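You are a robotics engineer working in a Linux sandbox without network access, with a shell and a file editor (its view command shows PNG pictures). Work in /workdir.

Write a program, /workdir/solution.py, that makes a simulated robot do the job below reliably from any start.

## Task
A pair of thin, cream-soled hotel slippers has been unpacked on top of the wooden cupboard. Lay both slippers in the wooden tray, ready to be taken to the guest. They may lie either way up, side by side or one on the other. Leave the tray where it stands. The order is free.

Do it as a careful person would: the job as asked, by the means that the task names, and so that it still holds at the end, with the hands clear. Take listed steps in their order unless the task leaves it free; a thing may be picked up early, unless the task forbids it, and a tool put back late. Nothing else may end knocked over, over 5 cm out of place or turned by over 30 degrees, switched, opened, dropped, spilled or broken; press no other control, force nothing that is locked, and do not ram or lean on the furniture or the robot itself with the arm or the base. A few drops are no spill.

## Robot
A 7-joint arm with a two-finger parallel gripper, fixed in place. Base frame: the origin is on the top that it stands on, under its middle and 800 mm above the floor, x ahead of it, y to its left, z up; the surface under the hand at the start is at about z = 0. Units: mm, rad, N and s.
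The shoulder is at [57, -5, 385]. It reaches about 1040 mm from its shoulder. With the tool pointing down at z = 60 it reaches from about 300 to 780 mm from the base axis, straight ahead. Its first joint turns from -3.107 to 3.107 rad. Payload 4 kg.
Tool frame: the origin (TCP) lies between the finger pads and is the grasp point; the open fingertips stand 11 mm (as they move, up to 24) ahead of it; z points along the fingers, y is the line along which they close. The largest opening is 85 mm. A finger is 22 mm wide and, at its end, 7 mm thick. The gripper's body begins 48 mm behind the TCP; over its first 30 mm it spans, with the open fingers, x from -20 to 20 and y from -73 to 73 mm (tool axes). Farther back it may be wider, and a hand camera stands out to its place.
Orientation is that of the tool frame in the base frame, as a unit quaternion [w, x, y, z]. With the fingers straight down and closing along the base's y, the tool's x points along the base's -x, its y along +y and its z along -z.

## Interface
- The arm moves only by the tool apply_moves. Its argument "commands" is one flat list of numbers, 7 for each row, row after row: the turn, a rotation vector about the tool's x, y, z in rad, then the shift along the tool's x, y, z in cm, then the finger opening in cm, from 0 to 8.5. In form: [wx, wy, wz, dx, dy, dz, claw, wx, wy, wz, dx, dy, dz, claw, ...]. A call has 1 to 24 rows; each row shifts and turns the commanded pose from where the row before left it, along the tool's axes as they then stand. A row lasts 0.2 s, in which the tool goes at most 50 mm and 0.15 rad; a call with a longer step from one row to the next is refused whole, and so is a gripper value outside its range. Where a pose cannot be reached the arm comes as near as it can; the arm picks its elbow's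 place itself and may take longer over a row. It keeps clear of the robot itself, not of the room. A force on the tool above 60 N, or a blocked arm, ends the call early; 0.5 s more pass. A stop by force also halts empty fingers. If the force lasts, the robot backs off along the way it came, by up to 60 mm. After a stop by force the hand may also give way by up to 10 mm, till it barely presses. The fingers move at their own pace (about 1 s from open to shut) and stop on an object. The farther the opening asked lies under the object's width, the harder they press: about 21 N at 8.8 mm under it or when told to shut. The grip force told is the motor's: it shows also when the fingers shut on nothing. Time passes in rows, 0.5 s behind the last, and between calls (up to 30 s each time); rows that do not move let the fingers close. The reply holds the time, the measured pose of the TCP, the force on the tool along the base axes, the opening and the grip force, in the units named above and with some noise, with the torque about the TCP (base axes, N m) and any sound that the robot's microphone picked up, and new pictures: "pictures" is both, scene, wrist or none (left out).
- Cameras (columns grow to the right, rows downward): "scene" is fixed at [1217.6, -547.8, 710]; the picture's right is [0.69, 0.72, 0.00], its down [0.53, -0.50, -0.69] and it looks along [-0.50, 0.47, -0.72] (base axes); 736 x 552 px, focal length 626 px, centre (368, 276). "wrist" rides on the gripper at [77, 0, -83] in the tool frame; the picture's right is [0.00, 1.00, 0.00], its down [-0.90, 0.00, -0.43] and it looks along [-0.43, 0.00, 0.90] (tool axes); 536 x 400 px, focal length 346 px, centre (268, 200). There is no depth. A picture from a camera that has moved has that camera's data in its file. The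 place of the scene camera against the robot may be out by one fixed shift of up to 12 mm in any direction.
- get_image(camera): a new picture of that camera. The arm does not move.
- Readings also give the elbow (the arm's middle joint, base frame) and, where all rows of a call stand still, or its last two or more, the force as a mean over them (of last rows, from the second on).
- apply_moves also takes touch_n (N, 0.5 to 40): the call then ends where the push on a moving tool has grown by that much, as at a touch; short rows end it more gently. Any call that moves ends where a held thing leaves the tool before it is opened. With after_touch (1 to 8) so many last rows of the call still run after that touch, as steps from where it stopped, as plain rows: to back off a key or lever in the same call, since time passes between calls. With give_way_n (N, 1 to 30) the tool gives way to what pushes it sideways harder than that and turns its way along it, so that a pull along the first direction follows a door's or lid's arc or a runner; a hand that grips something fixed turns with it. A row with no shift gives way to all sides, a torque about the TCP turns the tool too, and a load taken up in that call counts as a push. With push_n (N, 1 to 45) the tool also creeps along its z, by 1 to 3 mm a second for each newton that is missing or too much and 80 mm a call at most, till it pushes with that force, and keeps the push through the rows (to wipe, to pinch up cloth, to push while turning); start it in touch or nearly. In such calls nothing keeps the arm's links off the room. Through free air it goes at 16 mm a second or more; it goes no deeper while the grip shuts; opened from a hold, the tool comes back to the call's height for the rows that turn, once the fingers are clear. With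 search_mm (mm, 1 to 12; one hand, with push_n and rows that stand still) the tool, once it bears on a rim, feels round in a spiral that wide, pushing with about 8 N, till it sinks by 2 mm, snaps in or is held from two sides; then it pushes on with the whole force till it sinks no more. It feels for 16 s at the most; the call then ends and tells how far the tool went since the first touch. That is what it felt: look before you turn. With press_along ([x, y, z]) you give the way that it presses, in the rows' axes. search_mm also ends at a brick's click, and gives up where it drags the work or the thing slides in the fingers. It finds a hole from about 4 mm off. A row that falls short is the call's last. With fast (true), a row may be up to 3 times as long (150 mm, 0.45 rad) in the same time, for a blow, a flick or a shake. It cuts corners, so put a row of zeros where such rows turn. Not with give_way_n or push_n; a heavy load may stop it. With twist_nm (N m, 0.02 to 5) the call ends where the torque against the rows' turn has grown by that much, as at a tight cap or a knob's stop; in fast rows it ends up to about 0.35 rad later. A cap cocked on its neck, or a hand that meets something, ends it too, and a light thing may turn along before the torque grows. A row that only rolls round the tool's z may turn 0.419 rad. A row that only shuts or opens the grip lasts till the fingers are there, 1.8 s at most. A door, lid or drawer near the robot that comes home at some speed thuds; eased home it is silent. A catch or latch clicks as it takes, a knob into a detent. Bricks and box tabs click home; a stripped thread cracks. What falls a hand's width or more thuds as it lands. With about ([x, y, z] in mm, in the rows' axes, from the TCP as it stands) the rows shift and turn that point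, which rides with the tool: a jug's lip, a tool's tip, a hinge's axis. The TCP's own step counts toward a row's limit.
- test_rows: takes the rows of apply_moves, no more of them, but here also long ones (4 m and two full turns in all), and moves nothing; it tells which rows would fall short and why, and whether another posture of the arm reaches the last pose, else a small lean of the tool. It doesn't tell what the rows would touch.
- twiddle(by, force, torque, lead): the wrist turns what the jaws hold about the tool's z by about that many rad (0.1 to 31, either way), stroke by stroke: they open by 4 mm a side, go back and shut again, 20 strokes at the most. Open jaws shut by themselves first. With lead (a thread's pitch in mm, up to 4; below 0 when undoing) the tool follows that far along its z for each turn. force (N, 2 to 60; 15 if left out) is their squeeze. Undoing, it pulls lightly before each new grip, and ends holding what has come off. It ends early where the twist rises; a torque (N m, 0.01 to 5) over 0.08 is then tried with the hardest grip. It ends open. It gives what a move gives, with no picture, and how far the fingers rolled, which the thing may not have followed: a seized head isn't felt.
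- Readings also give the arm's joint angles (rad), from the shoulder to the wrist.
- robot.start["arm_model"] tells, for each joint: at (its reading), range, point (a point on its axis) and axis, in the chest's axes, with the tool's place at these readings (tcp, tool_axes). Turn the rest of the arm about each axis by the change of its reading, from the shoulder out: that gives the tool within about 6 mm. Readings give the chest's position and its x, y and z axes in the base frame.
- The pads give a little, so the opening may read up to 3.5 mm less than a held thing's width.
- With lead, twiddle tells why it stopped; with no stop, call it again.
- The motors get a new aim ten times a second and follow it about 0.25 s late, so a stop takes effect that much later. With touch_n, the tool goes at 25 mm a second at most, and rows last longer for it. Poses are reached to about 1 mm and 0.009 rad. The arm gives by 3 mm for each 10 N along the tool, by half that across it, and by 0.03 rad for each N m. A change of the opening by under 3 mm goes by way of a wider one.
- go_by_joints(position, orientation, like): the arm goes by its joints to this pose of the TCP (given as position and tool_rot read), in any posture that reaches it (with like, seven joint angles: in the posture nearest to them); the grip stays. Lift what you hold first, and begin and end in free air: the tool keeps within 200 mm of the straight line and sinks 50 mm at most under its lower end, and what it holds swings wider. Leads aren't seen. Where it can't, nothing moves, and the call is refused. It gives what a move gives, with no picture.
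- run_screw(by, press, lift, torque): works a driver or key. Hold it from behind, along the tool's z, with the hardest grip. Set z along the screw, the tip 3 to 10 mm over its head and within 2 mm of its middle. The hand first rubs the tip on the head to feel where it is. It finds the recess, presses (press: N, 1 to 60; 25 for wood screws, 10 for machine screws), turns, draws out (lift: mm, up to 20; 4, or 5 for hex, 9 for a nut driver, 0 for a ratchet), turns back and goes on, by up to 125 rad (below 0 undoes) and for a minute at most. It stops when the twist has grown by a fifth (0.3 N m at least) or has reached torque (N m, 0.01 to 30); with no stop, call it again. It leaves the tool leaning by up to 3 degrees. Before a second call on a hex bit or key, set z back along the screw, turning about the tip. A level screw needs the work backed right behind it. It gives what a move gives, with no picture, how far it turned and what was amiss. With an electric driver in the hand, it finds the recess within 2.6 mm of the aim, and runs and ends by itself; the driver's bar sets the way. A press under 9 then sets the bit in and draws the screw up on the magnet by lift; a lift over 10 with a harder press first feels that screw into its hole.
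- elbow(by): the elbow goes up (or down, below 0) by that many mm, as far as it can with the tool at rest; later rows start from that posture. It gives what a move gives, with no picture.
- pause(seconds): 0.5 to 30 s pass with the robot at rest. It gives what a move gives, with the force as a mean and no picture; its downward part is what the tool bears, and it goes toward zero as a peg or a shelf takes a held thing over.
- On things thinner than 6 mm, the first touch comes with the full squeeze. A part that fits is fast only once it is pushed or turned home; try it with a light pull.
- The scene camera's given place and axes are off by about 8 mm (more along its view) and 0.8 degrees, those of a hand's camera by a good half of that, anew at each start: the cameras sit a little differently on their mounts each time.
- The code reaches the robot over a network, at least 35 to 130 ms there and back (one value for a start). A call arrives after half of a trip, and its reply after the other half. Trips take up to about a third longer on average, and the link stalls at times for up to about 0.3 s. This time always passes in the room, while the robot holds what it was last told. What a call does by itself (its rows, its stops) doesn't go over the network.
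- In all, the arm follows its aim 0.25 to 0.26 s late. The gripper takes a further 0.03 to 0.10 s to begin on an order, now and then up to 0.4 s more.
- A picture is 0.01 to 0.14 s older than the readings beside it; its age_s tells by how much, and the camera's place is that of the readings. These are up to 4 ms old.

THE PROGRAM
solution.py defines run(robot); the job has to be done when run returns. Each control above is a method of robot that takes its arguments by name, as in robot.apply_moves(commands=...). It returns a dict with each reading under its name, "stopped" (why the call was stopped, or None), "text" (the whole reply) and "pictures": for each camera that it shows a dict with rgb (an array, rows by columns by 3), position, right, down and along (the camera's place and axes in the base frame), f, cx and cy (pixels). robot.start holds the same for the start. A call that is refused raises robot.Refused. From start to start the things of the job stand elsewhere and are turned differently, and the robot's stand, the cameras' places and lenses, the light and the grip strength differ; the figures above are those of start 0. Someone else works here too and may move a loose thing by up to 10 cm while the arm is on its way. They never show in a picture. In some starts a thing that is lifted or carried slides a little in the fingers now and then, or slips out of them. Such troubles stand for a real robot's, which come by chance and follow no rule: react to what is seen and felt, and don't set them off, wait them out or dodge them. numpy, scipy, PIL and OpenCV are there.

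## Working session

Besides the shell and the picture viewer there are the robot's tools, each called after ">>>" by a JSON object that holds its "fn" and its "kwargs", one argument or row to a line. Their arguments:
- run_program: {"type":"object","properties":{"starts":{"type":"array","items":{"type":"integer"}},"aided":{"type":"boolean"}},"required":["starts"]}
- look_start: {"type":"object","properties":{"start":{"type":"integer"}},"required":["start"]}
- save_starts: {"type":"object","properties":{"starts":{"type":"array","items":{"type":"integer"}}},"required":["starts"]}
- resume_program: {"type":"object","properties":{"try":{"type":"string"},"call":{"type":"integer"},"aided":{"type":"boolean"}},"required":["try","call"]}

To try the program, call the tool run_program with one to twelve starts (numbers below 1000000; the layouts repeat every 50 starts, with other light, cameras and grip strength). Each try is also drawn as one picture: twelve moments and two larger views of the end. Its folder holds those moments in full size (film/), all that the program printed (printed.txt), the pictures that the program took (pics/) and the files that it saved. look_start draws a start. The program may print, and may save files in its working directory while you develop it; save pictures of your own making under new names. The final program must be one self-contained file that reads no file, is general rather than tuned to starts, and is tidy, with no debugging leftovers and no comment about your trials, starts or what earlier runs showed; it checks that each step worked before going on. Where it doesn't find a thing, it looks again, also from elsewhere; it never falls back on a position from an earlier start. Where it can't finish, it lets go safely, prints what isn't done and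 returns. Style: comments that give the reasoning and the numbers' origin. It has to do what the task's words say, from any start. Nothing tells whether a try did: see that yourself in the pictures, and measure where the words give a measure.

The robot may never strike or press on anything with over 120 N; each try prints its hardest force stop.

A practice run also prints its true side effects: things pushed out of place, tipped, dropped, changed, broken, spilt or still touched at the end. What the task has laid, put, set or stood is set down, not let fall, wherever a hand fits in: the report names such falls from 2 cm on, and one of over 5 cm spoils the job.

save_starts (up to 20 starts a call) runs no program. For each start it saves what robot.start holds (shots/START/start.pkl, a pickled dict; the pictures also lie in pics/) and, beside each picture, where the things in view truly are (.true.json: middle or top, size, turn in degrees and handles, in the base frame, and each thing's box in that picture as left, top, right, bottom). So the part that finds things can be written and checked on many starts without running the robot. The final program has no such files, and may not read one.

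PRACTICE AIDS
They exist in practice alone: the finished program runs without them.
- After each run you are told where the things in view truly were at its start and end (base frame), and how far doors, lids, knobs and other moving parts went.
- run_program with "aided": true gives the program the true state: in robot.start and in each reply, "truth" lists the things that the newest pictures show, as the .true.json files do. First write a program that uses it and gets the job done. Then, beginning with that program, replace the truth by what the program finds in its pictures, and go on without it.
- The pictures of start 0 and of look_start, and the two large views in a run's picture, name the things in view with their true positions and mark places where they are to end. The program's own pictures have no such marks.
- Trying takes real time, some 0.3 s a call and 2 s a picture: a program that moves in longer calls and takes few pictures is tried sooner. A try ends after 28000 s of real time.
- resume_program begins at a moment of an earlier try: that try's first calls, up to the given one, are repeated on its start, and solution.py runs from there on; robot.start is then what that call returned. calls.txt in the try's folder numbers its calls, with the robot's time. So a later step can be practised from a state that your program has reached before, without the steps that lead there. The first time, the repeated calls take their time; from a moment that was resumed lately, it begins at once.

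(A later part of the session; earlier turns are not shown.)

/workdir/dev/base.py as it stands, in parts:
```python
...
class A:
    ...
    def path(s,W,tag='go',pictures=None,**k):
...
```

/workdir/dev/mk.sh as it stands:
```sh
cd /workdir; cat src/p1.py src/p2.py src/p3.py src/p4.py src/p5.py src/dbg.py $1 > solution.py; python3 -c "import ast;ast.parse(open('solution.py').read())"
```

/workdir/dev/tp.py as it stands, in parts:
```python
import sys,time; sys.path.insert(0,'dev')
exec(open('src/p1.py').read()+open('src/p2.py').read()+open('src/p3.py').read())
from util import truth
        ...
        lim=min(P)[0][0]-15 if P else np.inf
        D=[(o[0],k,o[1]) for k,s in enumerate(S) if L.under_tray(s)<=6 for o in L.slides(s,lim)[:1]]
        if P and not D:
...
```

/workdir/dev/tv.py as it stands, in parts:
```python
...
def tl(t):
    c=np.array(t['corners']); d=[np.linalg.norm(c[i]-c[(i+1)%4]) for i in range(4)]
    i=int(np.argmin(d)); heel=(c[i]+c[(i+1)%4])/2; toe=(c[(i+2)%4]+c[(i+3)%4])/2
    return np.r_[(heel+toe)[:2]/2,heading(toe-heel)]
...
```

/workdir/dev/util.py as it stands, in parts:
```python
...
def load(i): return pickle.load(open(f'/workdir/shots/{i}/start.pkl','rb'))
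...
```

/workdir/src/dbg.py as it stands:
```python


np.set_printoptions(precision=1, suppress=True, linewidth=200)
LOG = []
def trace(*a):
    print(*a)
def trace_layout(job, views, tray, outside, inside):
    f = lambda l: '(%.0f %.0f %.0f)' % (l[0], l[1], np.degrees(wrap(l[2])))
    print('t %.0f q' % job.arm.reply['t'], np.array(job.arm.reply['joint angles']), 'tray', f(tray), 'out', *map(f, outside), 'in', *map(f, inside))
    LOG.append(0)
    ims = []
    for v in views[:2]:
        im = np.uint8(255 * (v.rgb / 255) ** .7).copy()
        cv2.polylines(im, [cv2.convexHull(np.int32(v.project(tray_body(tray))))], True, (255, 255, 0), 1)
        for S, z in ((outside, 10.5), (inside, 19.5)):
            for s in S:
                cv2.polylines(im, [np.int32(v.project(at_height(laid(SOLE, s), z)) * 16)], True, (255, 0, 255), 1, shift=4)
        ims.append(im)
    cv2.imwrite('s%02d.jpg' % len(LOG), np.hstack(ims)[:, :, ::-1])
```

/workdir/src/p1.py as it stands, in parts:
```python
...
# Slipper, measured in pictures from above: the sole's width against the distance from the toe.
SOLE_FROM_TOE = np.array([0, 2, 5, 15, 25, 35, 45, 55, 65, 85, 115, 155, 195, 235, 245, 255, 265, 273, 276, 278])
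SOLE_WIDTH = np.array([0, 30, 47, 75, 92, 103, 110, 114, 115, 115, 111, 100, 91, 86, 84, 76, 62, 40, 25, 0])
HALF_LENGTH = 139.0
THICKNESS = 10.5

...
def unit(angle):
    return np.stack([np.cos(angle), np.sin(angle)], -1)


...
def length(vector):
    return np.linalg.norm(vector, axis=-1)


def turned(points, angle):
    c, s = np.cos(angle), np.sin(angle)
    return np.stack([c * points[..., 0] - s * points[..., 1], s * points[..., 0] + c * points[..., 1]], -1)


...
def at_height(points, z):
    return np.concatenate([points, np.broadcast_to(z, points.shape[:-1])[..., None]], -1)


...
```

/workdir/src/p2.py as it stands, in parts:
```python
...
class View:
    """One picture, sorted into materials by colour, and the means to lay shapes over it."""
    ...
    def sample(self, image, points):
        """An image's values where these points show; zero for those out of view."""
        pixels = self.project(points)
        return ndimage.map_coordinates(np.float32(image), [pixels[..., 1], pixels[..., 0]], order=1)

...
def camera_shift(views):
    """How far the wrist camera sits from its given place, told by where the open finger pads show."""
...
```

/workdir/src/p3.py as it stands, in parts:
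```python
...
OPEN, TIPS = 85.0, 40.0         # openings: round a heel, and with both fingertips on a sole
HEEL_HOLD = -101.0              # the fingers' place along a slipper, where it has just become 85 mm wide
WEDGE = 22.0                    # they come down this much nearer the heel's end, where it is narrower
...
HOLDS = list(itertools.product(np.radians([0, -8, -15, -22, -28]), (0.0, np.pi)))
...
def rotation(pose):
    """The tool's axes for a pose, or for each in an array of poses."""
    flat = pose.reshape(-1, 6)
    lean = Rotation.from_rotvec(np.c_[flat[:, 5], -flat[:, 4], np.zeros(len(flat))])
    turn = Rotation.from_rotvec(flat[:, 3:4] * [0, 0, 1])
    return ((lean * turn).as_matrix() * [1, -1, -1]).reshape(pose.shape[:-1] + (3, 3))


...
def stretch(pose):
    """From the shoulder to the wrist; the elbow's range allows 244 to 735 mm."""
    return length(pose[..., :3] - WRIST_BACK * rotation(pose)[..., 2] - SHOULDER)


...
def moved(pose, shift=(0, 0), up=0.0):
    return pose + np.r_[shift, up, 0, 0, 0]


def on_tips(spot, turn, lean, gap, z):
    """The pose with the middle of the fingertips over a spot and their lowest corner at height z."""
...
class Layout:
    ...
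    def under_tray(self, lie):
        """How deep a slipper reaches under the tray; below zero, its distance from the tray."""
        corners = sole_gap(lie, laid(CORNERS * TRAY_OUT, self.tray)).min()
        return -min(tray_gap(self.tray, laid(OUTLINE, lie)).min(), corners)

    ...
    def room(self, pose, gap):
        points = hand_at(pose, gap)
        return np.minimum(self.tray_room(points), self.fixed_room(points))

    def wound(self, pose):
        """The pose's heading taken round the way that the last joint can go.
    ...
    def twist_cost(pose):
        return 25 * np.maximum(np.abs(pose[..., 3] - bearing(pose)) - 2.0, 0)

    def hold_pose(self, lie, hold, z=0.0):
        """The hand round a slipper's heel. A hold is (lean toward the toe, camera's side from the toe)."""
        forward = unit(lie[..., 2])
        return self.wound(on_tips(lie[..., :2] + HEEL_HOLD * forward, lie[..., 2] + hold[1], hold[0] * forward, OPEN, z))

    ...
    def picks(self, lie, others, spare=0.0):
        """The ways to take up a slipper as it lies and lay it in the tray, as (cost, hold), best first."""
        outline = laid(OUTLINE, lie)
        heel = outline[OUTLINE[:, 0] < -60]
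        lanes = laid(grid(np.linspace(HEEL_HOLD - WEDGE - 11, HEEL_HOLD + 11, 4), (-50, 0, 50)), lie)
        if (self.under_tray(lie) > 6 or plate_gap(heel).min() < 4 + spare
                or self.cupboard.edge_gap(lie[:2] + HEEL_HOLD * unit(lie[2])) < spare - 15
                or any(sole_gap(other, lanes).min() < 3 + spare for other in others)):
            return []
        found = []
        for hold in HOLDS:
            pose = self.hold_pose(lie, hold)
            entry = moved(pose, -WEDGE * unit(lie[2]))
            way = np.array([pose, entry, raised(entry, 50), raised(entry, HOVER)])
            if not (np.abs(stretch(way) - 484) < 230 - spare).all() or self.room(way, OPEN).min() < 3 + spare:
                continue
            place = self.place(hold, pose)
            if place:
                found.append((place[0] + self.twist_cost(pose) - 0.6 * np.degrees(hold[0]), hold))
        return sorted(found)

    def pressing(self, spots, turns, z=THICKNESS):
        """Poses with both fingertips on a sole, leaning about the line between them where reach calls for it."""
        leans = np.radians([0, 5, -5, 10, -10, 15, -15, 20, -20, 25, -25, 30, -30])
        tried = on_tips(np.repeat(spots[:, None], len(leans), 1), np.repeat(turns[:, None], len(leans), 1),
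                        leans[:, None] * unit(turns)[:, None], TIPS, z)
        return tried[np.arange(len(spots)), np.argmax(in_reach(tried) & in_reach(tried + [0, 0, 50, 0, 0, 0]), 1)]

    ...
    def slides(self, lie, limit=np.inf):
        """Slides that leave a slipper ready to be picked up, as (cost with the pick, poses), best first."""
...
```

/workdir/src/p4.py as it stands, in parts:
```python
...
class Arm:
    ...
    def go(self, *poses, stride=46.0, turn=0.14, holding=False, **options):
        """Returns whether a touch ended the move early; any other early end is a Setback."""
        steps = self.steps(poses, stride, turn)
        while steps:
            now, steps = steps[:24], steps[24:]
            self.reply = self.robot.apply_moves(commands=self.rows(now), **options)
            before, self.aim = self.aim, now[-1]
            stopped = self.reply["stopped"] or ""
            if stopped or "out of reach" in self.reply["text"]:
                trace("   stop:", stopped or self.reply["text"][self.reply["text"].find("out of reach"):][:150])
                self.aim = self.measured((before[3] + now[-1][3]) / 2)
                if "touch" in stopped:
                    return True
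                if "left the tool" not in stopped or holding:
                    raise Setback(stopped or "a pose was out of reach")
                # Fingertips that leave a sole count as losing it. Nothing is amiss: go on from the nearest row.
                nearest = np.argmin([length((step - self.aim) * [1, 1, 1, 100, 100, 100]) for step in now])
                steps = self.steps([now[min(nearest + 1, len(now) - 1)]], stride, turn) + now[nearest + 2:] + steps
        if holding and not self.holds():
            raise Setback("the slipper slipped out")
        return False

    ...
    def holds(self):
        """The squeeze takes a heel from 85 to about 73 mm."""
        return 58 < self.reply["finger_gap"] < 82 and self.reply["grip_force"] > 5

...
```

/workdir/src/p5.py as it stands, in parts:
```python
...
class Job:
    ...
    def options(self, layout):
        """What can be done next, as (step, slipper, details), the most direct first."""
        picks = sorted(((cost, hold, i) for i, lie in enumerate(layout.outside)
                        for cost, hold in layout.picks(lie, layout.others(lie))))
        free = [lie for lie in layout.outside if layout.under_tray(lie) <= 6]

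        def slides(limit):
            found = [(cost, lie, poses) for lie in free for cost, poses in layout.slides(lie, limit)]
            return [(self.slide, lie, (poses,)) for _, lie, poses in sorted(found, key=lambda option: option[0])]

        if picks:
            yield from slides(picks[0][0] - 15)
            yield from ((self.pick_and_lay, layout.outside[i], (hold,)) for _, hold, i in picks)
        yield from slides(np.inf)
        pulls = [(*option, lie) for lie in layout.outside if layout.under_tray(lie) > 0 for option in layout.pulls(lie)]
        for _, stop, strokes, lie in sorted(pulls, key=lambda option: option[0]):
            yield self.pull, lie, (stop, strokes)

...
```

>>> {"fn": "run_program", "kwargs": {
  "starts": [23,6]
}}

```text
start 23: the program crashed; ended at 97 s after 52 calls; force stops 0; side effects: slipper grey upper is still touched; spare grey upper is still touched; picture: runs/014_start23/film.png
truly, at the start (base frame, mm): grey-edged slipper middle [362.0, -28.0, 6.0]; tea tray top [688.0, 68.0, 9.0], turned 87.0 degrees; grey-edged slipper middle [358.0, 119.0, 6.0]; wooden tray middle [688.0, 68.0, 31.0], turned 87.0 degrees
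truly, at the end (base frame, mm): grey-edged slipper middle [695.0, 111.0, 23.0]; tea tray top [688.0, 68.0, 9.0], turned 87.0 degrees; grey-edged slipper middle [666.0, 18.0, 15.0]; wooden tray middle [688.0, 68.0, 31.0], turned 87.0 degrees; top amenity cupboard drawer middle [550.0, 4.0, -170.0], slid to 0.0 (shut 0.0, open 308.0)
truly, parts that move: top amenity cupboard drawer slides from 0 (shut) to 308 (open) mm: 0 at the start, 0 to 0 on the way, 0 at the end; middle amenity cupboard drawer slides from 0 (shut) to 308 (open) mm: 0 at the start, 0 to 0 on the way, 0 at the end; left amenity cupboard door turns from 0 (shut) to 108 (open) degrees: 0 at the start, 0 to 0 on the way, 0 at the end
t 12 q [ 0.   0.6 -0.2  0.9  0.1  1.3 -0.1] tray (685 66 87) out (348 -33 8) (365 116 -177) in
pick_and_lay [364.9 115.8 182.6] [0.  3.1]
   close [2.2 3.5] z 6 sole 79/79
   down [ 0.2 -0.7  0.2] [-0.6, 0.1, 0.8]
   gap 79.0 20.7 [-0.3, -1.1, 9.0]
   tray change [0. 0. 0.]
   laid [ 0.5 -1.3  8.1] False [0.0, 0.1, 0.5] 76.6
t 64 q [-0.1  0.3 -0.4  1.7  0.1  1.1 -0.1] tray (685 65 87) out (348 -34 8) in (666 23 -109)
pick_and_lay [347.9 -34.1   7.8] [-0.4  0. ]
   close [-3.  2.] z 4 sole 14/14
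   down [0.6 0.5 0.6] [-0.6, 0.4, 0.9]
   gap 78.7 20.9 [-0.1, -1.4, 10.5]
   tray change [0. 0. 0.]
   stop: stopped in row 15: the force on the tool changed by as much as was asked; the commanded pose now lies on the row's line, as far along as the tool got
pick_and_lay: stopped in row 15: the force on the tool changed by as much as was asked; the commanded pose now lies on the row's line, as far along as the tool got
   stop: stopped in row 2: the force on the tool changed by as much as was asked; the commanded pose now lies on the row's line, as far along as the tool got
Traceback (most recent call last):
  File "solution.py", line 1133, in run
    Job(robot).run()
    ~~~~~~~~~~~~~~^^
  File "solution.py", line 1121, in run
    if layout is None or not layout.outside or not self.advance(layout):
                                                   ~~~~~~~~~~~~^^^^^^^^
  File "solution.py", line 1103, in advance
    self.withdraw()
    ~~~~~~~~~~~~~^^
  File "solution.py", line 1111, in withdraw
    arm.go(np.r_[arm.aim[:2], 15, arm.aim[3:]], stride=5, touch_n=3)
    ~~~~~~^^^^^^^^^^^^^^^^^^^^^^^^^^^^^^^^^^^^^^^^^^^^^^^^^^^^^^^^^^
  File "solution.py", line 777, in go
    raise Setback(stopped or "a pose was out of reach")
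<run_path>.Setback: stopped in row 2: the force on the tool changed by as much as was asked; the commanded pose now lies on the row's line, as far along as the tool got

start 6: the program crashed; ended at 49 s after 24 calls; force stops 0; side effects: tea tray is still touched; slipper grey upper is still touched; picture: runs/014_start6/film.png
truly, at the start (base frame, mm): grey-edged slipper middle [326.0, -36.0, 6.0]; tea tray top [600.0, 39.0, 13.0], turned 104.0 degrees; grey-edged slipper middle [329.0, 125.0, 6.0]; wooden tray middle [600.0, 39.0, 35.0], turned 104.0 degrees; top amenity cupboard drawer middle [550.0, 3.0, -170.0], slid to 0.0 (shut 0.0, open 308.0)
truly, at the end (base frame, mm): grey-edged slipper middle [618.0, 24.0, 20.0]; tea tray top [600.0, 39.0, 13.0], turned 104.0 degrees; grey-edged slipper middle [329.0, 125.0, 6.0]; wooden tray middle [601.0, 39.0, 35.0], turned 104.0 degrees; top amenity cupboard drawer middle [550.0, 3.0, -170.0], slid to 0.0 (shut 0.0, open 308.0)
truly, parts that move: top amenity cupboard drawer slides from 0 (shut) to 308 (open) mm: 0 at the start, 0 to 0 on the way, 0 at the end; left amenity cupboard door turns from 0 (shut) to 108 (open) degrees: 0 at the start, 0 to 0 on the way, 0 at the end
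t 12 q [ 0.2  0.6  0.1  0.9 -0.1  1.5  0. ] tray (601 42 104) out (318 -37 9) (341 126 -170) in
pick_and_lay [318.2 -37.3   8.8] [-0.4  0. ]
   close [-3.  0.] z 5 sole 12/12
   down [-1.7 -1.   1.9] [0.4, 0.0, 0.4]
   gap 75.2 28.3 [1.5, -3.0, 9.7]
   tray change [ 0.3 -0.2  0. ]
   stop: stopped in row 15: the force on the tool changed by as much as was asked; the commanded pose now lies on the row's line, as far along as the tool got
pick_and_lay: stopped in row 15: the force on the tool changed by as much as was asked; the commanded pose now lies on the row's line, as far along as the tool got
   stop: stopped in row 2: the force on the tool changed by as much as was asked; the commanded pose now lies on the row's line, as far along as the tool got
Traceback (most recent call last):
  File "solution.py", line 1133, in run
    Job(robot).run()
    ~~~~~~~~~~~~~~^^
  File "solution.py", line 1121, in run
    if layout is None or not layout.outside or not self.advance(layout):
                                                   ~~~~~~~~~~~~^^^^^^^^
  File "solution.py", line 1103, in advance
    self.withdraw()
    ~~~~~~~~~~~~~^^
  File "solution.py", line 1111, in withdraw
    arm.go(np.r_[arm.aim[:2], 15, arm.aim[3:]], stride=5, touch_n=3)
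    ~~~~~~^^^^^^^^^^^^^^^^^^^^^^^^^^^^^^^^^^^^^^^^^^^^^^^^^^^^^^^^^^
  File "solution.py", line 777, in go
    raise Setback(stopped or "a pose was out of reach")
<run_path>.Setback: stopped in row 2: the force on the tool changed by as much as was asked; the commanded pose now lies on the row's line, as far along as the tool got
```

```bash
cd /workdir; cat > dev/tw.py <<'EOF'
import sys; sys.path.insert(0,'dev')
from tv import *
X=np.array([1,2,5,8,13,18,23,28,33,38,43,50,60,70,83,100,123])
print(X); print(np.interp(278-X,SOLE_FROM_TOE,SOLE_WIDTH))
for i in (0,34,7,10):
    L=pickle.load(open(f'runs/013_start{i}/d.pkl','rb')); sh=camera_shift([View(o,'wrist') for o in L[1:3]]); w=View(L[1],'wrist',sh).white; v=View(L[3],'wrist',sh,w)
    s=min([tl(t) for t in L[1]['truth'] if 'slipper' in t['name']],key=lambda s:length(s[:2]-139*unit(s[2])-v.tcp[:2]))
    x,y=np.meshgrid(np.arange(-150,0,.25),np.arange(-52,52,.25),indexing='ij')
    m=v.sample(v.cream,at_height(turned(np.stack([x,y],-1),s[2])+s[:2],10.5)); W=m.sum(1)*.25; t=x[np.argmax(W>6),0]
    print(np.interp(t+X,x[:,0],W),t)
EOF
python3 dev/tw.py; cat runs/014_start23/calls.txt | head -54 | awk '{printf "%s %s %s | ", $1,$2,$4}'
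```

```text
[  1   2   5   8  13  18  23  28  33  38  43  50  60  70  83 100 123]
[ 12.5  25.   40.   48.2  62.   69.   76.   80.   84.   85.   86.   86.9  88.1  89.4  91.   94.8 100. ]
[20.8 26.4 41.  49.8 60.5 69.  74.6 78.4 81.4 82.9 83.9 84.6 85.3 86.6 88.3 92.7 98.2] -138.0
[20.7 26.9 40.  49.7 60.9 68.5 74.7 78.9 81.5 83.5 84.4 84.5 85.7 86.9 89.2 92.8 98.2] -138.25
[22.1 28.8 41.8 50.6 61.5 69.5 74.9 78.9 82.  82.9 83.8 84.  85.3 86.5 88.9 92.6 98.1] -138.0
[20.3 27.4 41.  50.  61.1 69.5 74.6 78.6 81.6 83.1 83.5 84.3 85.1 86.3 88.2 92.5 98.1] -138.75
1 6.3 apply_moves | 2 7.3 apply_moves | 3 8.2 apply_moves | 4 8.3 get_image | 5 10.9 apply_moves | 6 11.8 apply_moves | 7 11.9 get_image | 8 21.4 get_image | 9 22.1 test_rows | 10 25.1 apply_moves | 11 25.1 get_image | 12 26.0 apply_moves | 13 29.5 apply_moves | 14 30.4 apply_moves | 15 31.8 apply_moves | 16 33.5 apply_moves | 17 34.5 apply_moves | 18 36.4 apply_moves | 19 38.7 apply_moves | 20 43.4 apply_moves | 21 43.5 get_image | 22 45.1 apply_moves | 23 48.6 apply_moves | 24 49.6 apply_moves | 25 51.8 apply_moves | 26 52.9 apply_moves | 27 54.1 apply_moves | 28 55.3 apply_moves | 29 58.2 apply_moves | 30 59.2 apply_moves | 31 59.2 get_image | 32 61.7 apply_moves | 33 62.6 elbow | 34 63.5 apply_moves | 35 63.6 get_image | 36 68.8 get_image | 37 69.3 test_rows | 38 72.4 apply_moves | 39 72.5 get_image | 40 73.3 apply_moves | 41 76.7 apply_moves | 42 77.7 apply_moves | 43 79.0 apply_moves | 44 80.8 apply_moves | 45 81.8 apply_moves | 46 83.2 apply_moves | 47 85.2 apply_moves | 48 90.5 apply_moves | 49 90.6 get_image | 50 92.4 apply_moves | 51 95.9 apply_moves | 52 96.9 apply_moves | 
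```

```bash
cd /workdir; python3 - <<'EOF'
s=open('src/p1.py').read()
i=s.index('SOLE_FROM_TOE ='); j=s.index('THICKNESS =')
s=s[:i]+'''SOLE_FROM_TOE = np.array([0, 2, 5, 15, 25, 35, 45, 60, 85, 115, 154, 194, 217, 234, 244, 254, 264, 272, 276, 277])
SOLE_WIDTH = np.array([0, 29, 45, 73.5, 90, 101, 108, 113, 113, 109, 98, 88.7, 85.3, 84, 81.6, 74.7, 61, 41, 20, 0])
HALF_LENGTH = 138.5
'''+s[j:]
open('src/p1.py','w').write(s)
s=open('src/p4.py').read()
s=s.replace('if "touch" in stopped:','if "as much as was asked" in stopped:').replace('''about 73 mm."""
        return 58 < self.reply["finger_gap"] < 82''','''between 71 and 79 mm."""
        return 58 < self.reply["finger_gap"] < 83.5''')
s=s.replace('''trace("   stop:", stopped or''','''"as much as was" in stopped or trace("   stop:", stopped or''')
open('src/p4.py','w').write(s)
s=open('src/p3.py').read()
i=s.index('        found = []\n        for hold in HOLDS:'); j=s.index('    def pressing(')
s=s[:i]+'''        poses = self.hold_pose(np.tile(lie, (len(HOLDS), 1)), np.array(HOLDS).T)
        ways = np.stack([poses] + [moved(poses, -WEDGE * unit(lie[2]), up) for up in (0, 40, 88)], 1)
        usable = (np.abs(stretch(ways) - 484) < 230 - spare).all(-1)
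        usable[usable] = self.room(ways[usable], OPEN).min(-1) > 3 + spare
        found = []
        for hold, pose in itertools.compress(zip(HOLDS, poses), usable):
            place = self.place(hold, pose)
            if place:
                found.append((place[0] + self.twist_cost(pose) - 0.6 * np.degrees(hold[0]), hold))
        return sorted(found)

'''+s[j:]
s=s.replace('''        return self.wound(on_tips(lie[..., :2] + HEEL_HOLD * forward, lie[..., 2] + hold[1], hold[0] * forward, OPEN, z))''','''        lean = np.asarray(hold[0])[..., None] * forward
        return self.wound(on_tips(lie[..., :2] + HEEL_HOLD * forward, lie[..., 2] + hold[1], lean, OPEN, z))''')
s=s.replace('''    flat = pose.reshape(-1, 6)
    lean = Rotation.from_rotvec(np.c_[flat[:, 5], -flat[:, 4], np.zeros(len(flat))])
    turn = Rotation.from_rotvec(flat[:, 3:4] * [0, 0, 1])
    return ((lean * turn).as_matrix() * [1, -1, -1]).reshape(pose.shape[:-1] + (3, 3))
''','''    flat = pose.reshape(-1, 6)
    lean = Rotation.from_rotvec(flat[:, [5, 4, 3]] * [1, -1, 0]).as_matrix()
    turn = Rotation.from_rotvec(flat[:, 3:4] * [0, 0, 1]).as_matrix()
    return (lean @ turn * [1, -1, -1]).reshape(pose.shape[:-1] + (3, 3))
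''')
s=s.replace("[:600]","[:400]")
open('src/p3.py','w').write(s)
s=open('src/p5.py').read()
s=s.replace('''        def slides(limit):
            found = [(cost, lie, poses) for lie in free for cost, poses in layout.slides(lie, limit)]''','''        def slides(lies, limit):
            found = [(cost, lie, poses) for lie in lies for cost, poses in layout.slides(lie, limit)]''')
s=s.replace("slides(picks[0][0] - 15)","slides([layout.outside[picks[0][2]]], picks[0][0] - 15)").replace("slides(np.inf)","slides(free, np.inf)")
open('src/p5.py','w').write(s)
s=open('dev/tp.py').read()
s=s.replace("if L.under_tray(s)<=6 for o in L.slides","if L.under_tray(s)<=6 and (not P or k==min(P)[1]) for o in L.slides")
open('dev/tp.py','w').write(s)
EOF
python3 -m cProfile -s tottime dev/tp.py 0 8 34 47 | head -30; sh dev/mk.sh
```

```text
1138
0: pick 0/H c26 rho-0.2>2.0 tip7; slide c56 (300 -80 8)>(420 -110 8); pick 0/T c29 rho0.6>-0.6 tip0;  9s
8: pull1 c24 x3 sw0; pick 0/H c9 rho-0.4>0.9 tip0; pull0 c37 x3 sw4; slide c92 (234 -63 27)>(294 86 72); pick -28/T c31 rho1.3>1.6 tip0;  17s
34: pick 0/H c107 rho-0.1>2.1 tip27; slide c144 (350 -80 8)>(410 -110 8); pick 0/T c123 rho0.6>-1.4 tip26;  6s
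47: slide c59 (258 -35 11)>(288 -65 -3); pick -28/T c25 rho0.4>-0.6 tip0; slide c70 (191 103 158)>(251 43 128); pick 0/H c17 rho-0.8>-0.7 tip0;  17s
         2324111 function calls (2308010 primitive calls) in 49.620 seconds

   Ordered by: internal time

   ncalls  tottime  percall  cumtime  percall filename:lineno(function)
    83919   16.345    0.000   16.345    0.000 {method 'reduce' of 'numpy.ufunc' objects}
    36820    3.540    0.000    5.455    0.000 <string>:58(turned)
    29587    3.319    0.000   10.562    0.000 _linalg.py:2623(norm)
    14785    3.285    0.000    3.365    0.000 <string>:414(rotation)
    10936    3.256    0.000   16.486    0.002 <string>:88(box_gap)
    49176    1.897    0.000    2.016    0.000 shape_base.py:380(stack)
     2690    1.777    0.001    2.208    0.001 <string>:480(hand_at)
     9919    1.766    0.000    1.766    0.000 {built-in method scipy.ndimage._nd_image.geometric_transform}
    17283    1.735    0.000    4.289    0.000 <string>:68(seen_from)
     2331    1.453    0.001   12.497    0.005 <string>:514(fixed_room)
    15908    0.965    0.000    3.702    0.000 <string>:63(laid)
     5291    0.758    0.000    0.758    0.000 <string>:287(wall_gap)
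     2032    0.757    0.000    9.094    0.004 <string>:508(tray_room)
     3571    0.729    0.000    6.635    0.002 <string>:103(plate_gap)
     6723    0.536    0.000    0.536    0.000 {built-in method numpy._core._multiarray_umath.interp}
     8185    0.392    0.000    0.392    0.000 <string>:283(edge_gap)
     9919    0.290    0.000    3.873    0.000 <string>:119(sole_gap)
     2849    0.282    0.000    1.300    0.000 <string>:455(on_tips)
     7408    0.280    0.000    2.684    0.000 <string>:426(stretch)
     6968    0.271    0.000    0.391    0.000 _index_tricks_impl.py:344(__getitem__)
```

```bash
cd /workdir && cat dev/mk.sh && wc -l src/* && cat src/p1.py src/p2.py
```

```text
cd /workdir; cat src/p1.py src/p2.py src/p3.py src/p4.py src/p5.py src/dbg.py $1 > solution.py; python3 -c "import ast;ast.parse(open('solution.py').read())"
   19 src/dbg.py
  124 src/p1.py
  277 src/p2.py
  313 src/p3.py
   95 src/p4.py
  324 src/p5.py
 1152 total
"""Lay two hotel slippers in the wooden tray, and leave the tray where it stands.

The program looks, does one thing and looks again, until no slipper is left outside the tray:
  * A slipper is picked up across its heel, the only part that fits between the fingers.
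  * One whose heel the hand can't get at is first slid round under two fingertips.
  * One that the tray stands on is first inched out, since a plain pull drags the tray along.

Units are mm, rad and N in the base frame. A thing's "lie" is (x, y, heading); a slipper heads
toward its toe. A hand "pose" is (x, y, z, heading of the camera's side, lean x, lean y), where
the lean is the level direction that the fingers point to, times their angle from straight down.
"""
import itertools

import cv2
import numpy as np
from scipy import ndimage
from scipy.spatial.transform import Rotation

# Slipper, measured in pictures from above: the sole's width against the distance from the toe.
SOLE_FROM_TOE = np.array([0, 2, 5, 15, 25, 35, 45, 60, 85, 115, 154, 194, 217, 234, 244, 254, 264, 272, 276, 277])
SOLE_WIDTH = np.array([0, 29, 45, 73.5, 90, 101, 108, 113, 113, 109, 98, 88.7, 85.3, 84, 81.6, 74.7, 61, 41, 20, 0])
HALF_LENGTH = 138.5
THICKNESS = 10.5

# Tray, measured likewise: half sizes, and the heights of its floor, sides and handles.
TRAY_OUT = np.array([210.0, 140.0])
TRAY_IN = np.array([194.0, 124.0])
FLOOR, RIM, HANDLE = 9.0, 45.0, 62.0

# The robot's stand: a round foot, and over it a plate under which a slipper fits.
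FOOT_RADIUS = 110.0
PLATE_LOW, PLATE_HIGH = np.array([-115.0, -127.0, 68.0]), np.array([117.0, 224.0, 102.0])
COLUMN_RADIUS = 48.0

# The arm, from its model: the shoulder, and the wrist's distance behind the TCP.
SHOULDER = np.array([60.0, 0.0, 385.0])
WRIST_BACK = 309.5


# ---------------------------------------------------------------- plane geometry

def wrap(angle):
    return (angle + np.pi) % (2 * np.pi) - np.pi


def unit(angle):
    return np.stack([np.cos(angle), np.sin(angle)], -1)


def heading(vector):
    return np.arctan2(vector[..., 1], vector[..., 0])


def length(vector):
    return np.linalg.norm(vector, axis=-1)


def turned(points, angle):
    c, s = np.cos(angle), np.sin(angle)
    return np.stack([c * points[..., 0] - s * points[..., 1], s * points[..., 0] + c * points[..., 1]], -1)


def laid(shape, lie):
    """A shape's points, shape (n, 2), for each lie in an array of lies."""
    return turned(shape, lie[..., None, 2]) + lie[..., None, :2]


def seen_from(lie, points):
    return turned(points[..., :2] - lie[:2], -lie[2])


def at_height(points, z):
    return np.concatenate([points, np.broadcast_to(z, points.shape[:-1])[..., None]], -1)


def grid(*axes):
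    return np.array(list(itertools.product(*axes)), float)


def spaced(corners, step):
    """Points about `step` apart round a closed polygon."""
    ring = np.vstack([corners, corners[:1]])
    along = np.r_[0, np.cumsum(length(np.diff(ring, axis=0)))]
    stations = np.linspace(0, along[-1], int(along[-1] / step), endpoint=False)
    return np.stack([np.interp(stations, along, column) for column in ring.T], -1)


def box_gap(points, half):
    """Distance from a box about the origin, below zero inside it."""
    over = np.abs(points) - half
    return length(np.maximum(over, 0)) + np.minimum(over.max(-1), 0)


def tray_gap(tray, points, half=TRAY_OUT):
    return box_gap(seen_from(tray, points), half)


def rim_height(across):
    """The end walls rise from the corners to a level handle, 110 mm wide."""
    return np.interp(np.abs(across), [55, 128], [HANDLE, RIM])


def plate_gap(points):
    """Distance from the stand's plate, in the plane or in space as the points are given."""
    n = points.shape[-1]
    return box_gap(points - (PLATE_LOW + PLATE_HIGH)[:n] / 2, (PLATE_HIGH - PLATE_LOW)[:n] / 2)


HALF_SOLE = np.c_[HALF_LENGTH - SOLE_FROM_TOE, SOLE_WIDTH / 2]
SOLE = np.vstack([HALF_SOLE, HALF_SOLE[-2:0:-1] * [1, -1]])
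OUTLINE = spaced(SOLE, 14)
SOLE_GAPS = np.array([[-cv2.pointPolygonTest(np.float32(SOLE), (x, y), True) for y in range(0, 151, 3)]
                      for x in range(-240, 241, 3)])
CORNERS = np.array([[1, 1], [-1, 1], [-1, -1], [1, -1]])
TRAY_BODY = np.array([[x * TRAY_OUT[0], y * across, z] for x, y in CORNERS
                      for across, z in ((TRAY_OUT[1], 0), (TRAY_OUT[1], RIM), (55, HANDLE))])


def sole_gap(lie, points):
    """Distance from a slipper's outline, below zero on the sole."""
    local = seen_from(lie, points)
    return ndimage.map_coordinates(SOLE_GAPS, [(local[..., 0] + 240) / 3, np.abs(local[..., 1]) / 3],
                                   order=1, mode="nearest")


# ---------------------------------------------------------------- seeing

def tool_axes(reply):
    w, x, y, z = reply["tool_rot"]
    return Rotation.from_quat([x, y, z, w]).as_matrix()


class View:
    """One picture, sorted into materials by colour, and the means to lay shapes over it."""

    def __init__(self, reply, camera, shift=(0, 0, 0), white=None):
        picture = reply["pictures"][camera]
        self.axes = np.array([picture[key] for key in ("right", "down", "along")], float)
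        self.eye = np.array(picture["position"], float) + np.array(shift) @ self.axes
        self.focal = picture["f"]
        self.centre = np.array([picture["cx"], picture["cy"]]) - 0.5
        self.rgb = cv2.GaussianBlur(np.float32(picture["rgb"]), (0, 0), 0.9)
        self.tcp, self.tool = np.array(reply["position"], float), tool_axes(reply)
        self.blind = self.covered(grid(*zip(PLATE_LOW, PLATE_HIGH)), 3)
        ring = unit(np.linspace(0, 2 * np.pi, 16))
        for points, top in ((ring * FOOT_RADIUS, 40), (ring * COLUMN_RADIUS + SHOULDER[:2], 250)):
            self.blind |= self.covered(np.vstack([at_height(points, 0), at_height(points, top)]), 3)
        if camera == "wrist":
            self.hide_fingers(reply["finger_gap"])
        self.sort_colours(white)

    def hide_fingers(self, gap):
        tip = tip_ahead(gap)
        for side in (1, -1):
            pad = grid((-11, 11), (gap / 2, gap / 2 + 7), (tip,))
            links = grid((-14, 16), (gap / 2 - 1, gap / 2 + 19), (tip - 30,))
            root = grid((-20, 22), (25, 76), (-48,))
            for part in (np.vstack([pad, links]), np.vstack([links, root])):
                self.blind |= self.covered(self.tcp + (part * [1, side, 1]) @ self.tool.T, 4)

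    def sort_colours(self, white):
        """Ratios of the channels don't change with the light; the pale things give the camera's cast.

        Against the pale things, (log G/R, log B/G) measures about (-.40, -.10) on the cupboard,
        (-.27, -.35) on the tray and (-.14, -.50) on the carpet. Shade and grain draw the last two
        out along a slope of 0.28, and sheen draws the first along one of 0.6 or more.
        """
        log = np.log(self.rgb + 2)
        a, b = log[..., 1] - log[..., 0], log[..., 2] - log[..., 1]
        if white is None:
            pale = (a > -0.17) & (b > -0.33) & ~self.blind
            pale &= self.rgb[..., 1] > np.median(self.rgb[..., 1])
            white = (np.median(a[pale]), np.median(b[pale])) if pale.sum() > 500 else (-0.02, -0.16)
        self.white = white
        a, b = a - white[0], b - white[1]
        self.cupboard = (a - 0.6 * b < -0.19) & (a < -0.2) & ~self.blind
        self.wood = (a - 0.6 * b >= -0.19) & (a - 0.28 * b < -0.11) & (b < -0.17) & ~self.blind
        self.pale = (a > -0.14) & (b > -0.22) & ~self.blind
        # The sole is the brightest thing near its edge, which sets it off from its grey side.
        blue = self.rgb[..., 2]
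        dull = np.median(blue[self.cupboard | self.wood]) if (self.cupboard | self.wood).any() else 0
        self.cream = self.pale & (blue > 0.68 * cv2.dilate(blue, np.ones((9, 9)))) & (blue > 1.35 * dull)

    def project(self, points):
        local = (points - self.eye) @ self.axes.T
        return self.centre + self.focal * local[..., :2] / np.maximum(local[..., 2:], 10)

    def covered(self, points, grow=0):
        """The pixels within the convex hull of these points."""
        mask = np.zeros(self.rgb.shape[:2], np.uint8)
        ahead = points[(points - self.eye) @ self.axes[2] > 10]
        if len(ahead) > 2:
            hull = cv2.convexHull(np.int32(np.round(self.project(ahead))))
            cv2.fillConvexPoly(mask, hull, 1)
            if grow:
                cv2.polylines(mask, [hull], True, 1, 2 * grow)
        return mask > 0

    def sample(self, image, points):
        """An image's values where these points show; zero for those out of view."""
        pixels = self.project(points)
        return ndimage.map_coordinates(np.float32(image), [pixels[..., 1], pixels[..., 0]], order=1)

    def scorer(self, evidence):
        """A function that sums the evidence inside outlines, as an integral along their edges."""
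        rows = np.cumsum(np.pad(cv2.GaussianBlur(np.float32(evidence), (0, 0), 1.5), ((2, 2), (1, 0))), 1)

        def score(outlines):
            here = self.project(outlines)
            there = np.roll(here, -1, -2)
            middle, rise = (here + there) / 2, (there - here)[..., 1]
            sums = ndimage.map_coordinates(rows, [middle[..., 1] + 2, middle[..., 0] + 0.5], order=1, mode="nearest")
            return (sums * rise).sum(-1) * np.sign((middle[..., 0] * rise).sum(-1))

        return score


def camera_shift(views):
    """How far the wrist camera sits from its given place, told by where the open finger pads show."""
    # The edges of a pad that face the camera, as pairs of ends in the tool frame.
    edges = np.array([[(10.7, 44.2, -25), (10.7, 44.2, 5)], [(10.7, 49.5, -25), (10.7, 49.5, 5)],
                      [(10.7, 44.7, -25.8), (10.7, 49, -25.8)], [(8.9, 44.2, 10.7), (8.9, 49, 10.7)],
                      [(6, 42.5, 11), (-6, 42.5, 11)], [(-10.6, 42.5, -10), (-10.6, 42.5, 5)]])
    pad = np.linspace(edges[:, 0], edges[:, 1], 8, axis=1)
    pads = np.vstack([pad, pad * [1, -1, 1]])

    def contrast(view, shifts):
        points = view.tcp + pads @ view.tool.T
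        along = view.project(points[:, -1]) - view.project(points[:, 0])
        across = turned(along / length(along)[:, None], np.pi / 2)[:, None]
        pixels = view.project(points - (shifts @ view.axes)[:, None, None])
        sides = [cv2.remap(np.sqrt(view.rgb), np.float32(pixels + side * across).reshape(len(shifts), -1, 2), None,
                           cv2.INTER_LINEAR, borderMode=cv2.BORDER_REPLICATE) for side in (1, -1)]
        return np.sqrt(length(sides[0] - sides[1])).sum(-1)

    # The mount is out by some 3 mm across the view and 5 along it; the search spans four times that.
    best = np.zeros(3)
    for count, step in ((12, [1, 1, 1.8]), (5, [0.2, 0.2, 0.3])):
        shifts = best + grid(*[np.arange(-count, count + 1)] * 3) * step
        best = shifts[np.argmax(sum(contrast(view, shifts) for view in views))]
    return best


def climb(score, start, steps):
    """Pattern search for the best score near a start; a step of zero holds that figure fixed."""
    moves = grid(*[(0, -step, step) if step else (0,) for step in steps])
    best, size = np.array(start, float), 1.0
    for _ in range(80):
        pick = np.argmax(score(best + size * moves))
        best = best + size * moves[pick]
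        size /= 2 if pick == 0 else 1
        if size < 0.04:
            break
    return best


class Cupboard:
    """The cupboard's top as a strip that the robot stands on, with the room's wall along one side."""

    CELL = 4.0

    def __init__(self, views, toward):
        points = grid(*[np.arange(-1100, 1101, 8)] * 2)
        points = points[(points @ unit(toward) > 0) & (length(points) < 1100)]
        ground = at_height(points, 0)
        # Things cover much of the top, so other colours count only a little against it.
        top = sum(v.sample(1.0 * v.cupboard - 0.1 * ~(v.cupboard | v.blind), ground) for v in views)
        pale = sum(v.sample(v.pale, ground) for v in views)
        found = []
        for angle in toward + np.radians(np.arange(-45, 45, 0.5)):
            lanes = np.int32((points @ unit(angle + np.pi / 2) + 1200) / 4)
            profile = np.bincount(lanes, top, 600)
            right, left = np.cumsum(profile[299::-1]), np.cumsum(profile[300:])
            found.append((right.max() + left.max(), angle, -4.0 * (right.argmax() + 1), 4.0 * (left.argmax() + 1)))
        _, self.angle, self.right, self.left = max(found)
        self.along, self.across = unit(self.angle), unit(self.angle + np.pi / 2)
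        offset = points @ self.across
        self.wall_side = 1 if pale[offset > self.left].sum() >= pale[offset < self.right].sum() else -1
        self.middle = (self.left + self.right) / 2
        x, y = np.meshgrid(np.arange(-40, 1400, self.CELL), self.middle + np.arange(-400, 400, self.CELL))
        self.map = turned(np.stack([x, y], -1), self.angle)

    def edge_gap(self, points):
        """How far within the nearer of the top's long edges."""
        return (self.left - self.right) / 2 - np.abs(points[..., :2] @ self.across - self.middle)

    def wall_gap(self, points):
        """How far short of the top's back edge; the wall stands some 15 mm behind that."""
        return (self.left - self.right) / 2 - self.wall_side * (points[..., :2] @ self.across - self.middle)

    def spot(self, distance):
        """A point on the top's middle line."""
        return self.along * distance + self.across * self.middle

    def wall_pixels(self, view):
        rows, columns = np.indices(view.blind.shape)
        rays = at_height((np.stack([columns, rows], -1) - view.centre) / view.focal, 1) @ view.axes
        return self.wall_gap(view.eye + rays * view.eye[2] / np.maximum(-rays[..., 2:], 0.01)) < 0

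    def search(self, evidence, shape, angles):
        """The lie of a shape that holds the most evidence on the map, and that evidence in mm2."""
        half = int(length(shape).max() / self.CELL) + 2
        found = []
        for angle in angles:
            stencil = np.zeros((2 * half + 1,) * 2, np.float32)
            cv2.fillPoly(stencil, [np.int32((turned(shape, angle) / self.CELL + half) * 16)], 1, shift=4)
            sums = cv2.filter2D(np.float32(evidence), -1, stencil, borderType=cv2.BORDER_CONSTANT)
            cell = np.unravel_index(np.argmax(sums), sums.shape)
            found.append((sums[cell] * self.CELL ** 2, *self.map[cell], angle + self.angle))
        area, *lie = max(found)
        return np.array(lie), area

    def mapped(self, views, images, z):
        """The pictures' evidence seen from above at one height, as a mean over those that show it."""
        maps = np.array([view.sample(image, at_height(self.map, z)) for view, image in zip(views, images)])
        return maps.sum(0) / np.maximum((np.abs(maps) > 0.1).sum(0), 1)


def tray_body(lie, lift=0.0):
    return at_height(laid(TRAY_BODY[:, :2], lie), TRAY_BODY[:, 2] + lift)


def tray_evidence(view):
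    """Pale things tell little: a slipper may lie in the tray as well as beside it."""
    return np.select([view.blind, view.wood, view.pale], [0, 1, -0.3], -1)


def fit_tray(views, lie, lift=0.0, steps=(4, 4, 0.02)):
    """Fit the tray's silhouette to its colour in all the pictures at once."""
    scorers = [view.scorer(tray_evidence(view)) for view in views]
    for _ in range(2):
        hulls = [cv2.convexHull(np.float32(view.project(tray_body(lie, lift))), returnPoints=False) for view in views]
        edges = [spaced(TRAY_BODY[hull.ravel()], 2) for hull in hulls]
        # The pull toward the start settles only what the pictures leave open.
        lie = climb(lambda lies: sum(score(at_height(laid(edge[:, :2], lies), edge[:, 2] + lift))
                                     for score, edge in zip(scorers, edges)) - 2 * length(lies - lie) ** 2, lie, steps)
    return lie


def find_tray(cupboard, views):
    """The tray's lie, if an eighth of it shows."""
    evidence = cupboard.mapped(views, [tray_evidence(view) for view in views], RIM)
    lie, area = cupboard.search(evidence, CORNERS * TRAY_OUT, np.radians(np.arange(0, 180, 4)))
    return fit_tray(views, lie) if area > TRAY_OUT.prod() / 2 else None


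def slipper_evidence(cupboard, view, tray, within=False):
    """Cream against all else, on the cupboard or within the tray; nothing where the view is blocked."""
    if within:
        hidden = ~view.covered(tray_body(tray))
    else:
        hidden = view.covered(tray_body(tray), 2) | cupboard.wall_pixels(view)
    return np.select([view.blind | hidden, view.cream], [0.0, 1.0], -1.0)


def sole_at(shape, states):
    """Points of a sole in space. A state is a lie, the height of the middle and the slope toward the toe."""
    level = shape * np.stack([np.cos(states[..., 4:]), np.ones_like(states[..., 4:])], -1)
    return at_height(laid(level, states), states[..., 3:4] + shape[:, 0] * np.sin(states[..., 4:]))


def fit_slipper(views, images, starts, steps):
    """The state near one of the starts in which a sole holds the most evidence."""
    scorers = [view.scorer(image) for view, image in zip(views, images)]
    edge = spaced(SOLE, 1.5)

    def score(states):
        return sum(scorer(sole_at(edge, states)) for scorer in scorers)

    states = np.array([climb(score, start, steps) for start in starts])
    return states[np.argmax(score(states))]


def without(views, images, state):
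    """The evidence with one slipper's share taken out: another may lie under it."""
    return [cv2.fillPoly(np.array(image), [np.int32(view.project(sole_at(SOLE, state)) * 16)], 0, shift=4)
            for view, image in zip(views, images)]


def find_slippers(cupboard, views, tray, within):
    """The lies of up to two slippers that lie flat, each with at least a fifth (5000 mm2) showing."""
    z = THICKNESS + (FLOOR if within else 0)
    images = [slipper_evidence(cupboard, view, tray, within) for view in views]
    found, rest, steps = [], images, (3, 3, 0.03, 0, 0)
    while len(found) < 2:
        lie, area = cupboard.search(cupboard.mapped(views, rest, z), SOLE, np.radians(np.arange(0, 360, 6)))
        if area < 5000:
            break
        # Heel and toe differ only by a taper, so both ways round are tried.
        found.append(fit_slipper(views, rest, [np.r_[lie + [0, 0, turn], z, 0] for turn in (0, np.pi)], steps))
        rest = without(views, rest, found[-1])
    if len(found) == 2:
        for i in (0, 1):
            found[i] = fit_slipper(views, without(views, images, found[1 - i]), [found[i]], steps)
    return [state[:3] for state in found]


def tip_ahead(gap):
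    """The fingertips swing forward as they shut: 11 mm ahead of the TCP when open, 24 when shut."""
    return np.interp(gap, [0, 40, 75, 85], [24, 21, 14.5, 11])
```

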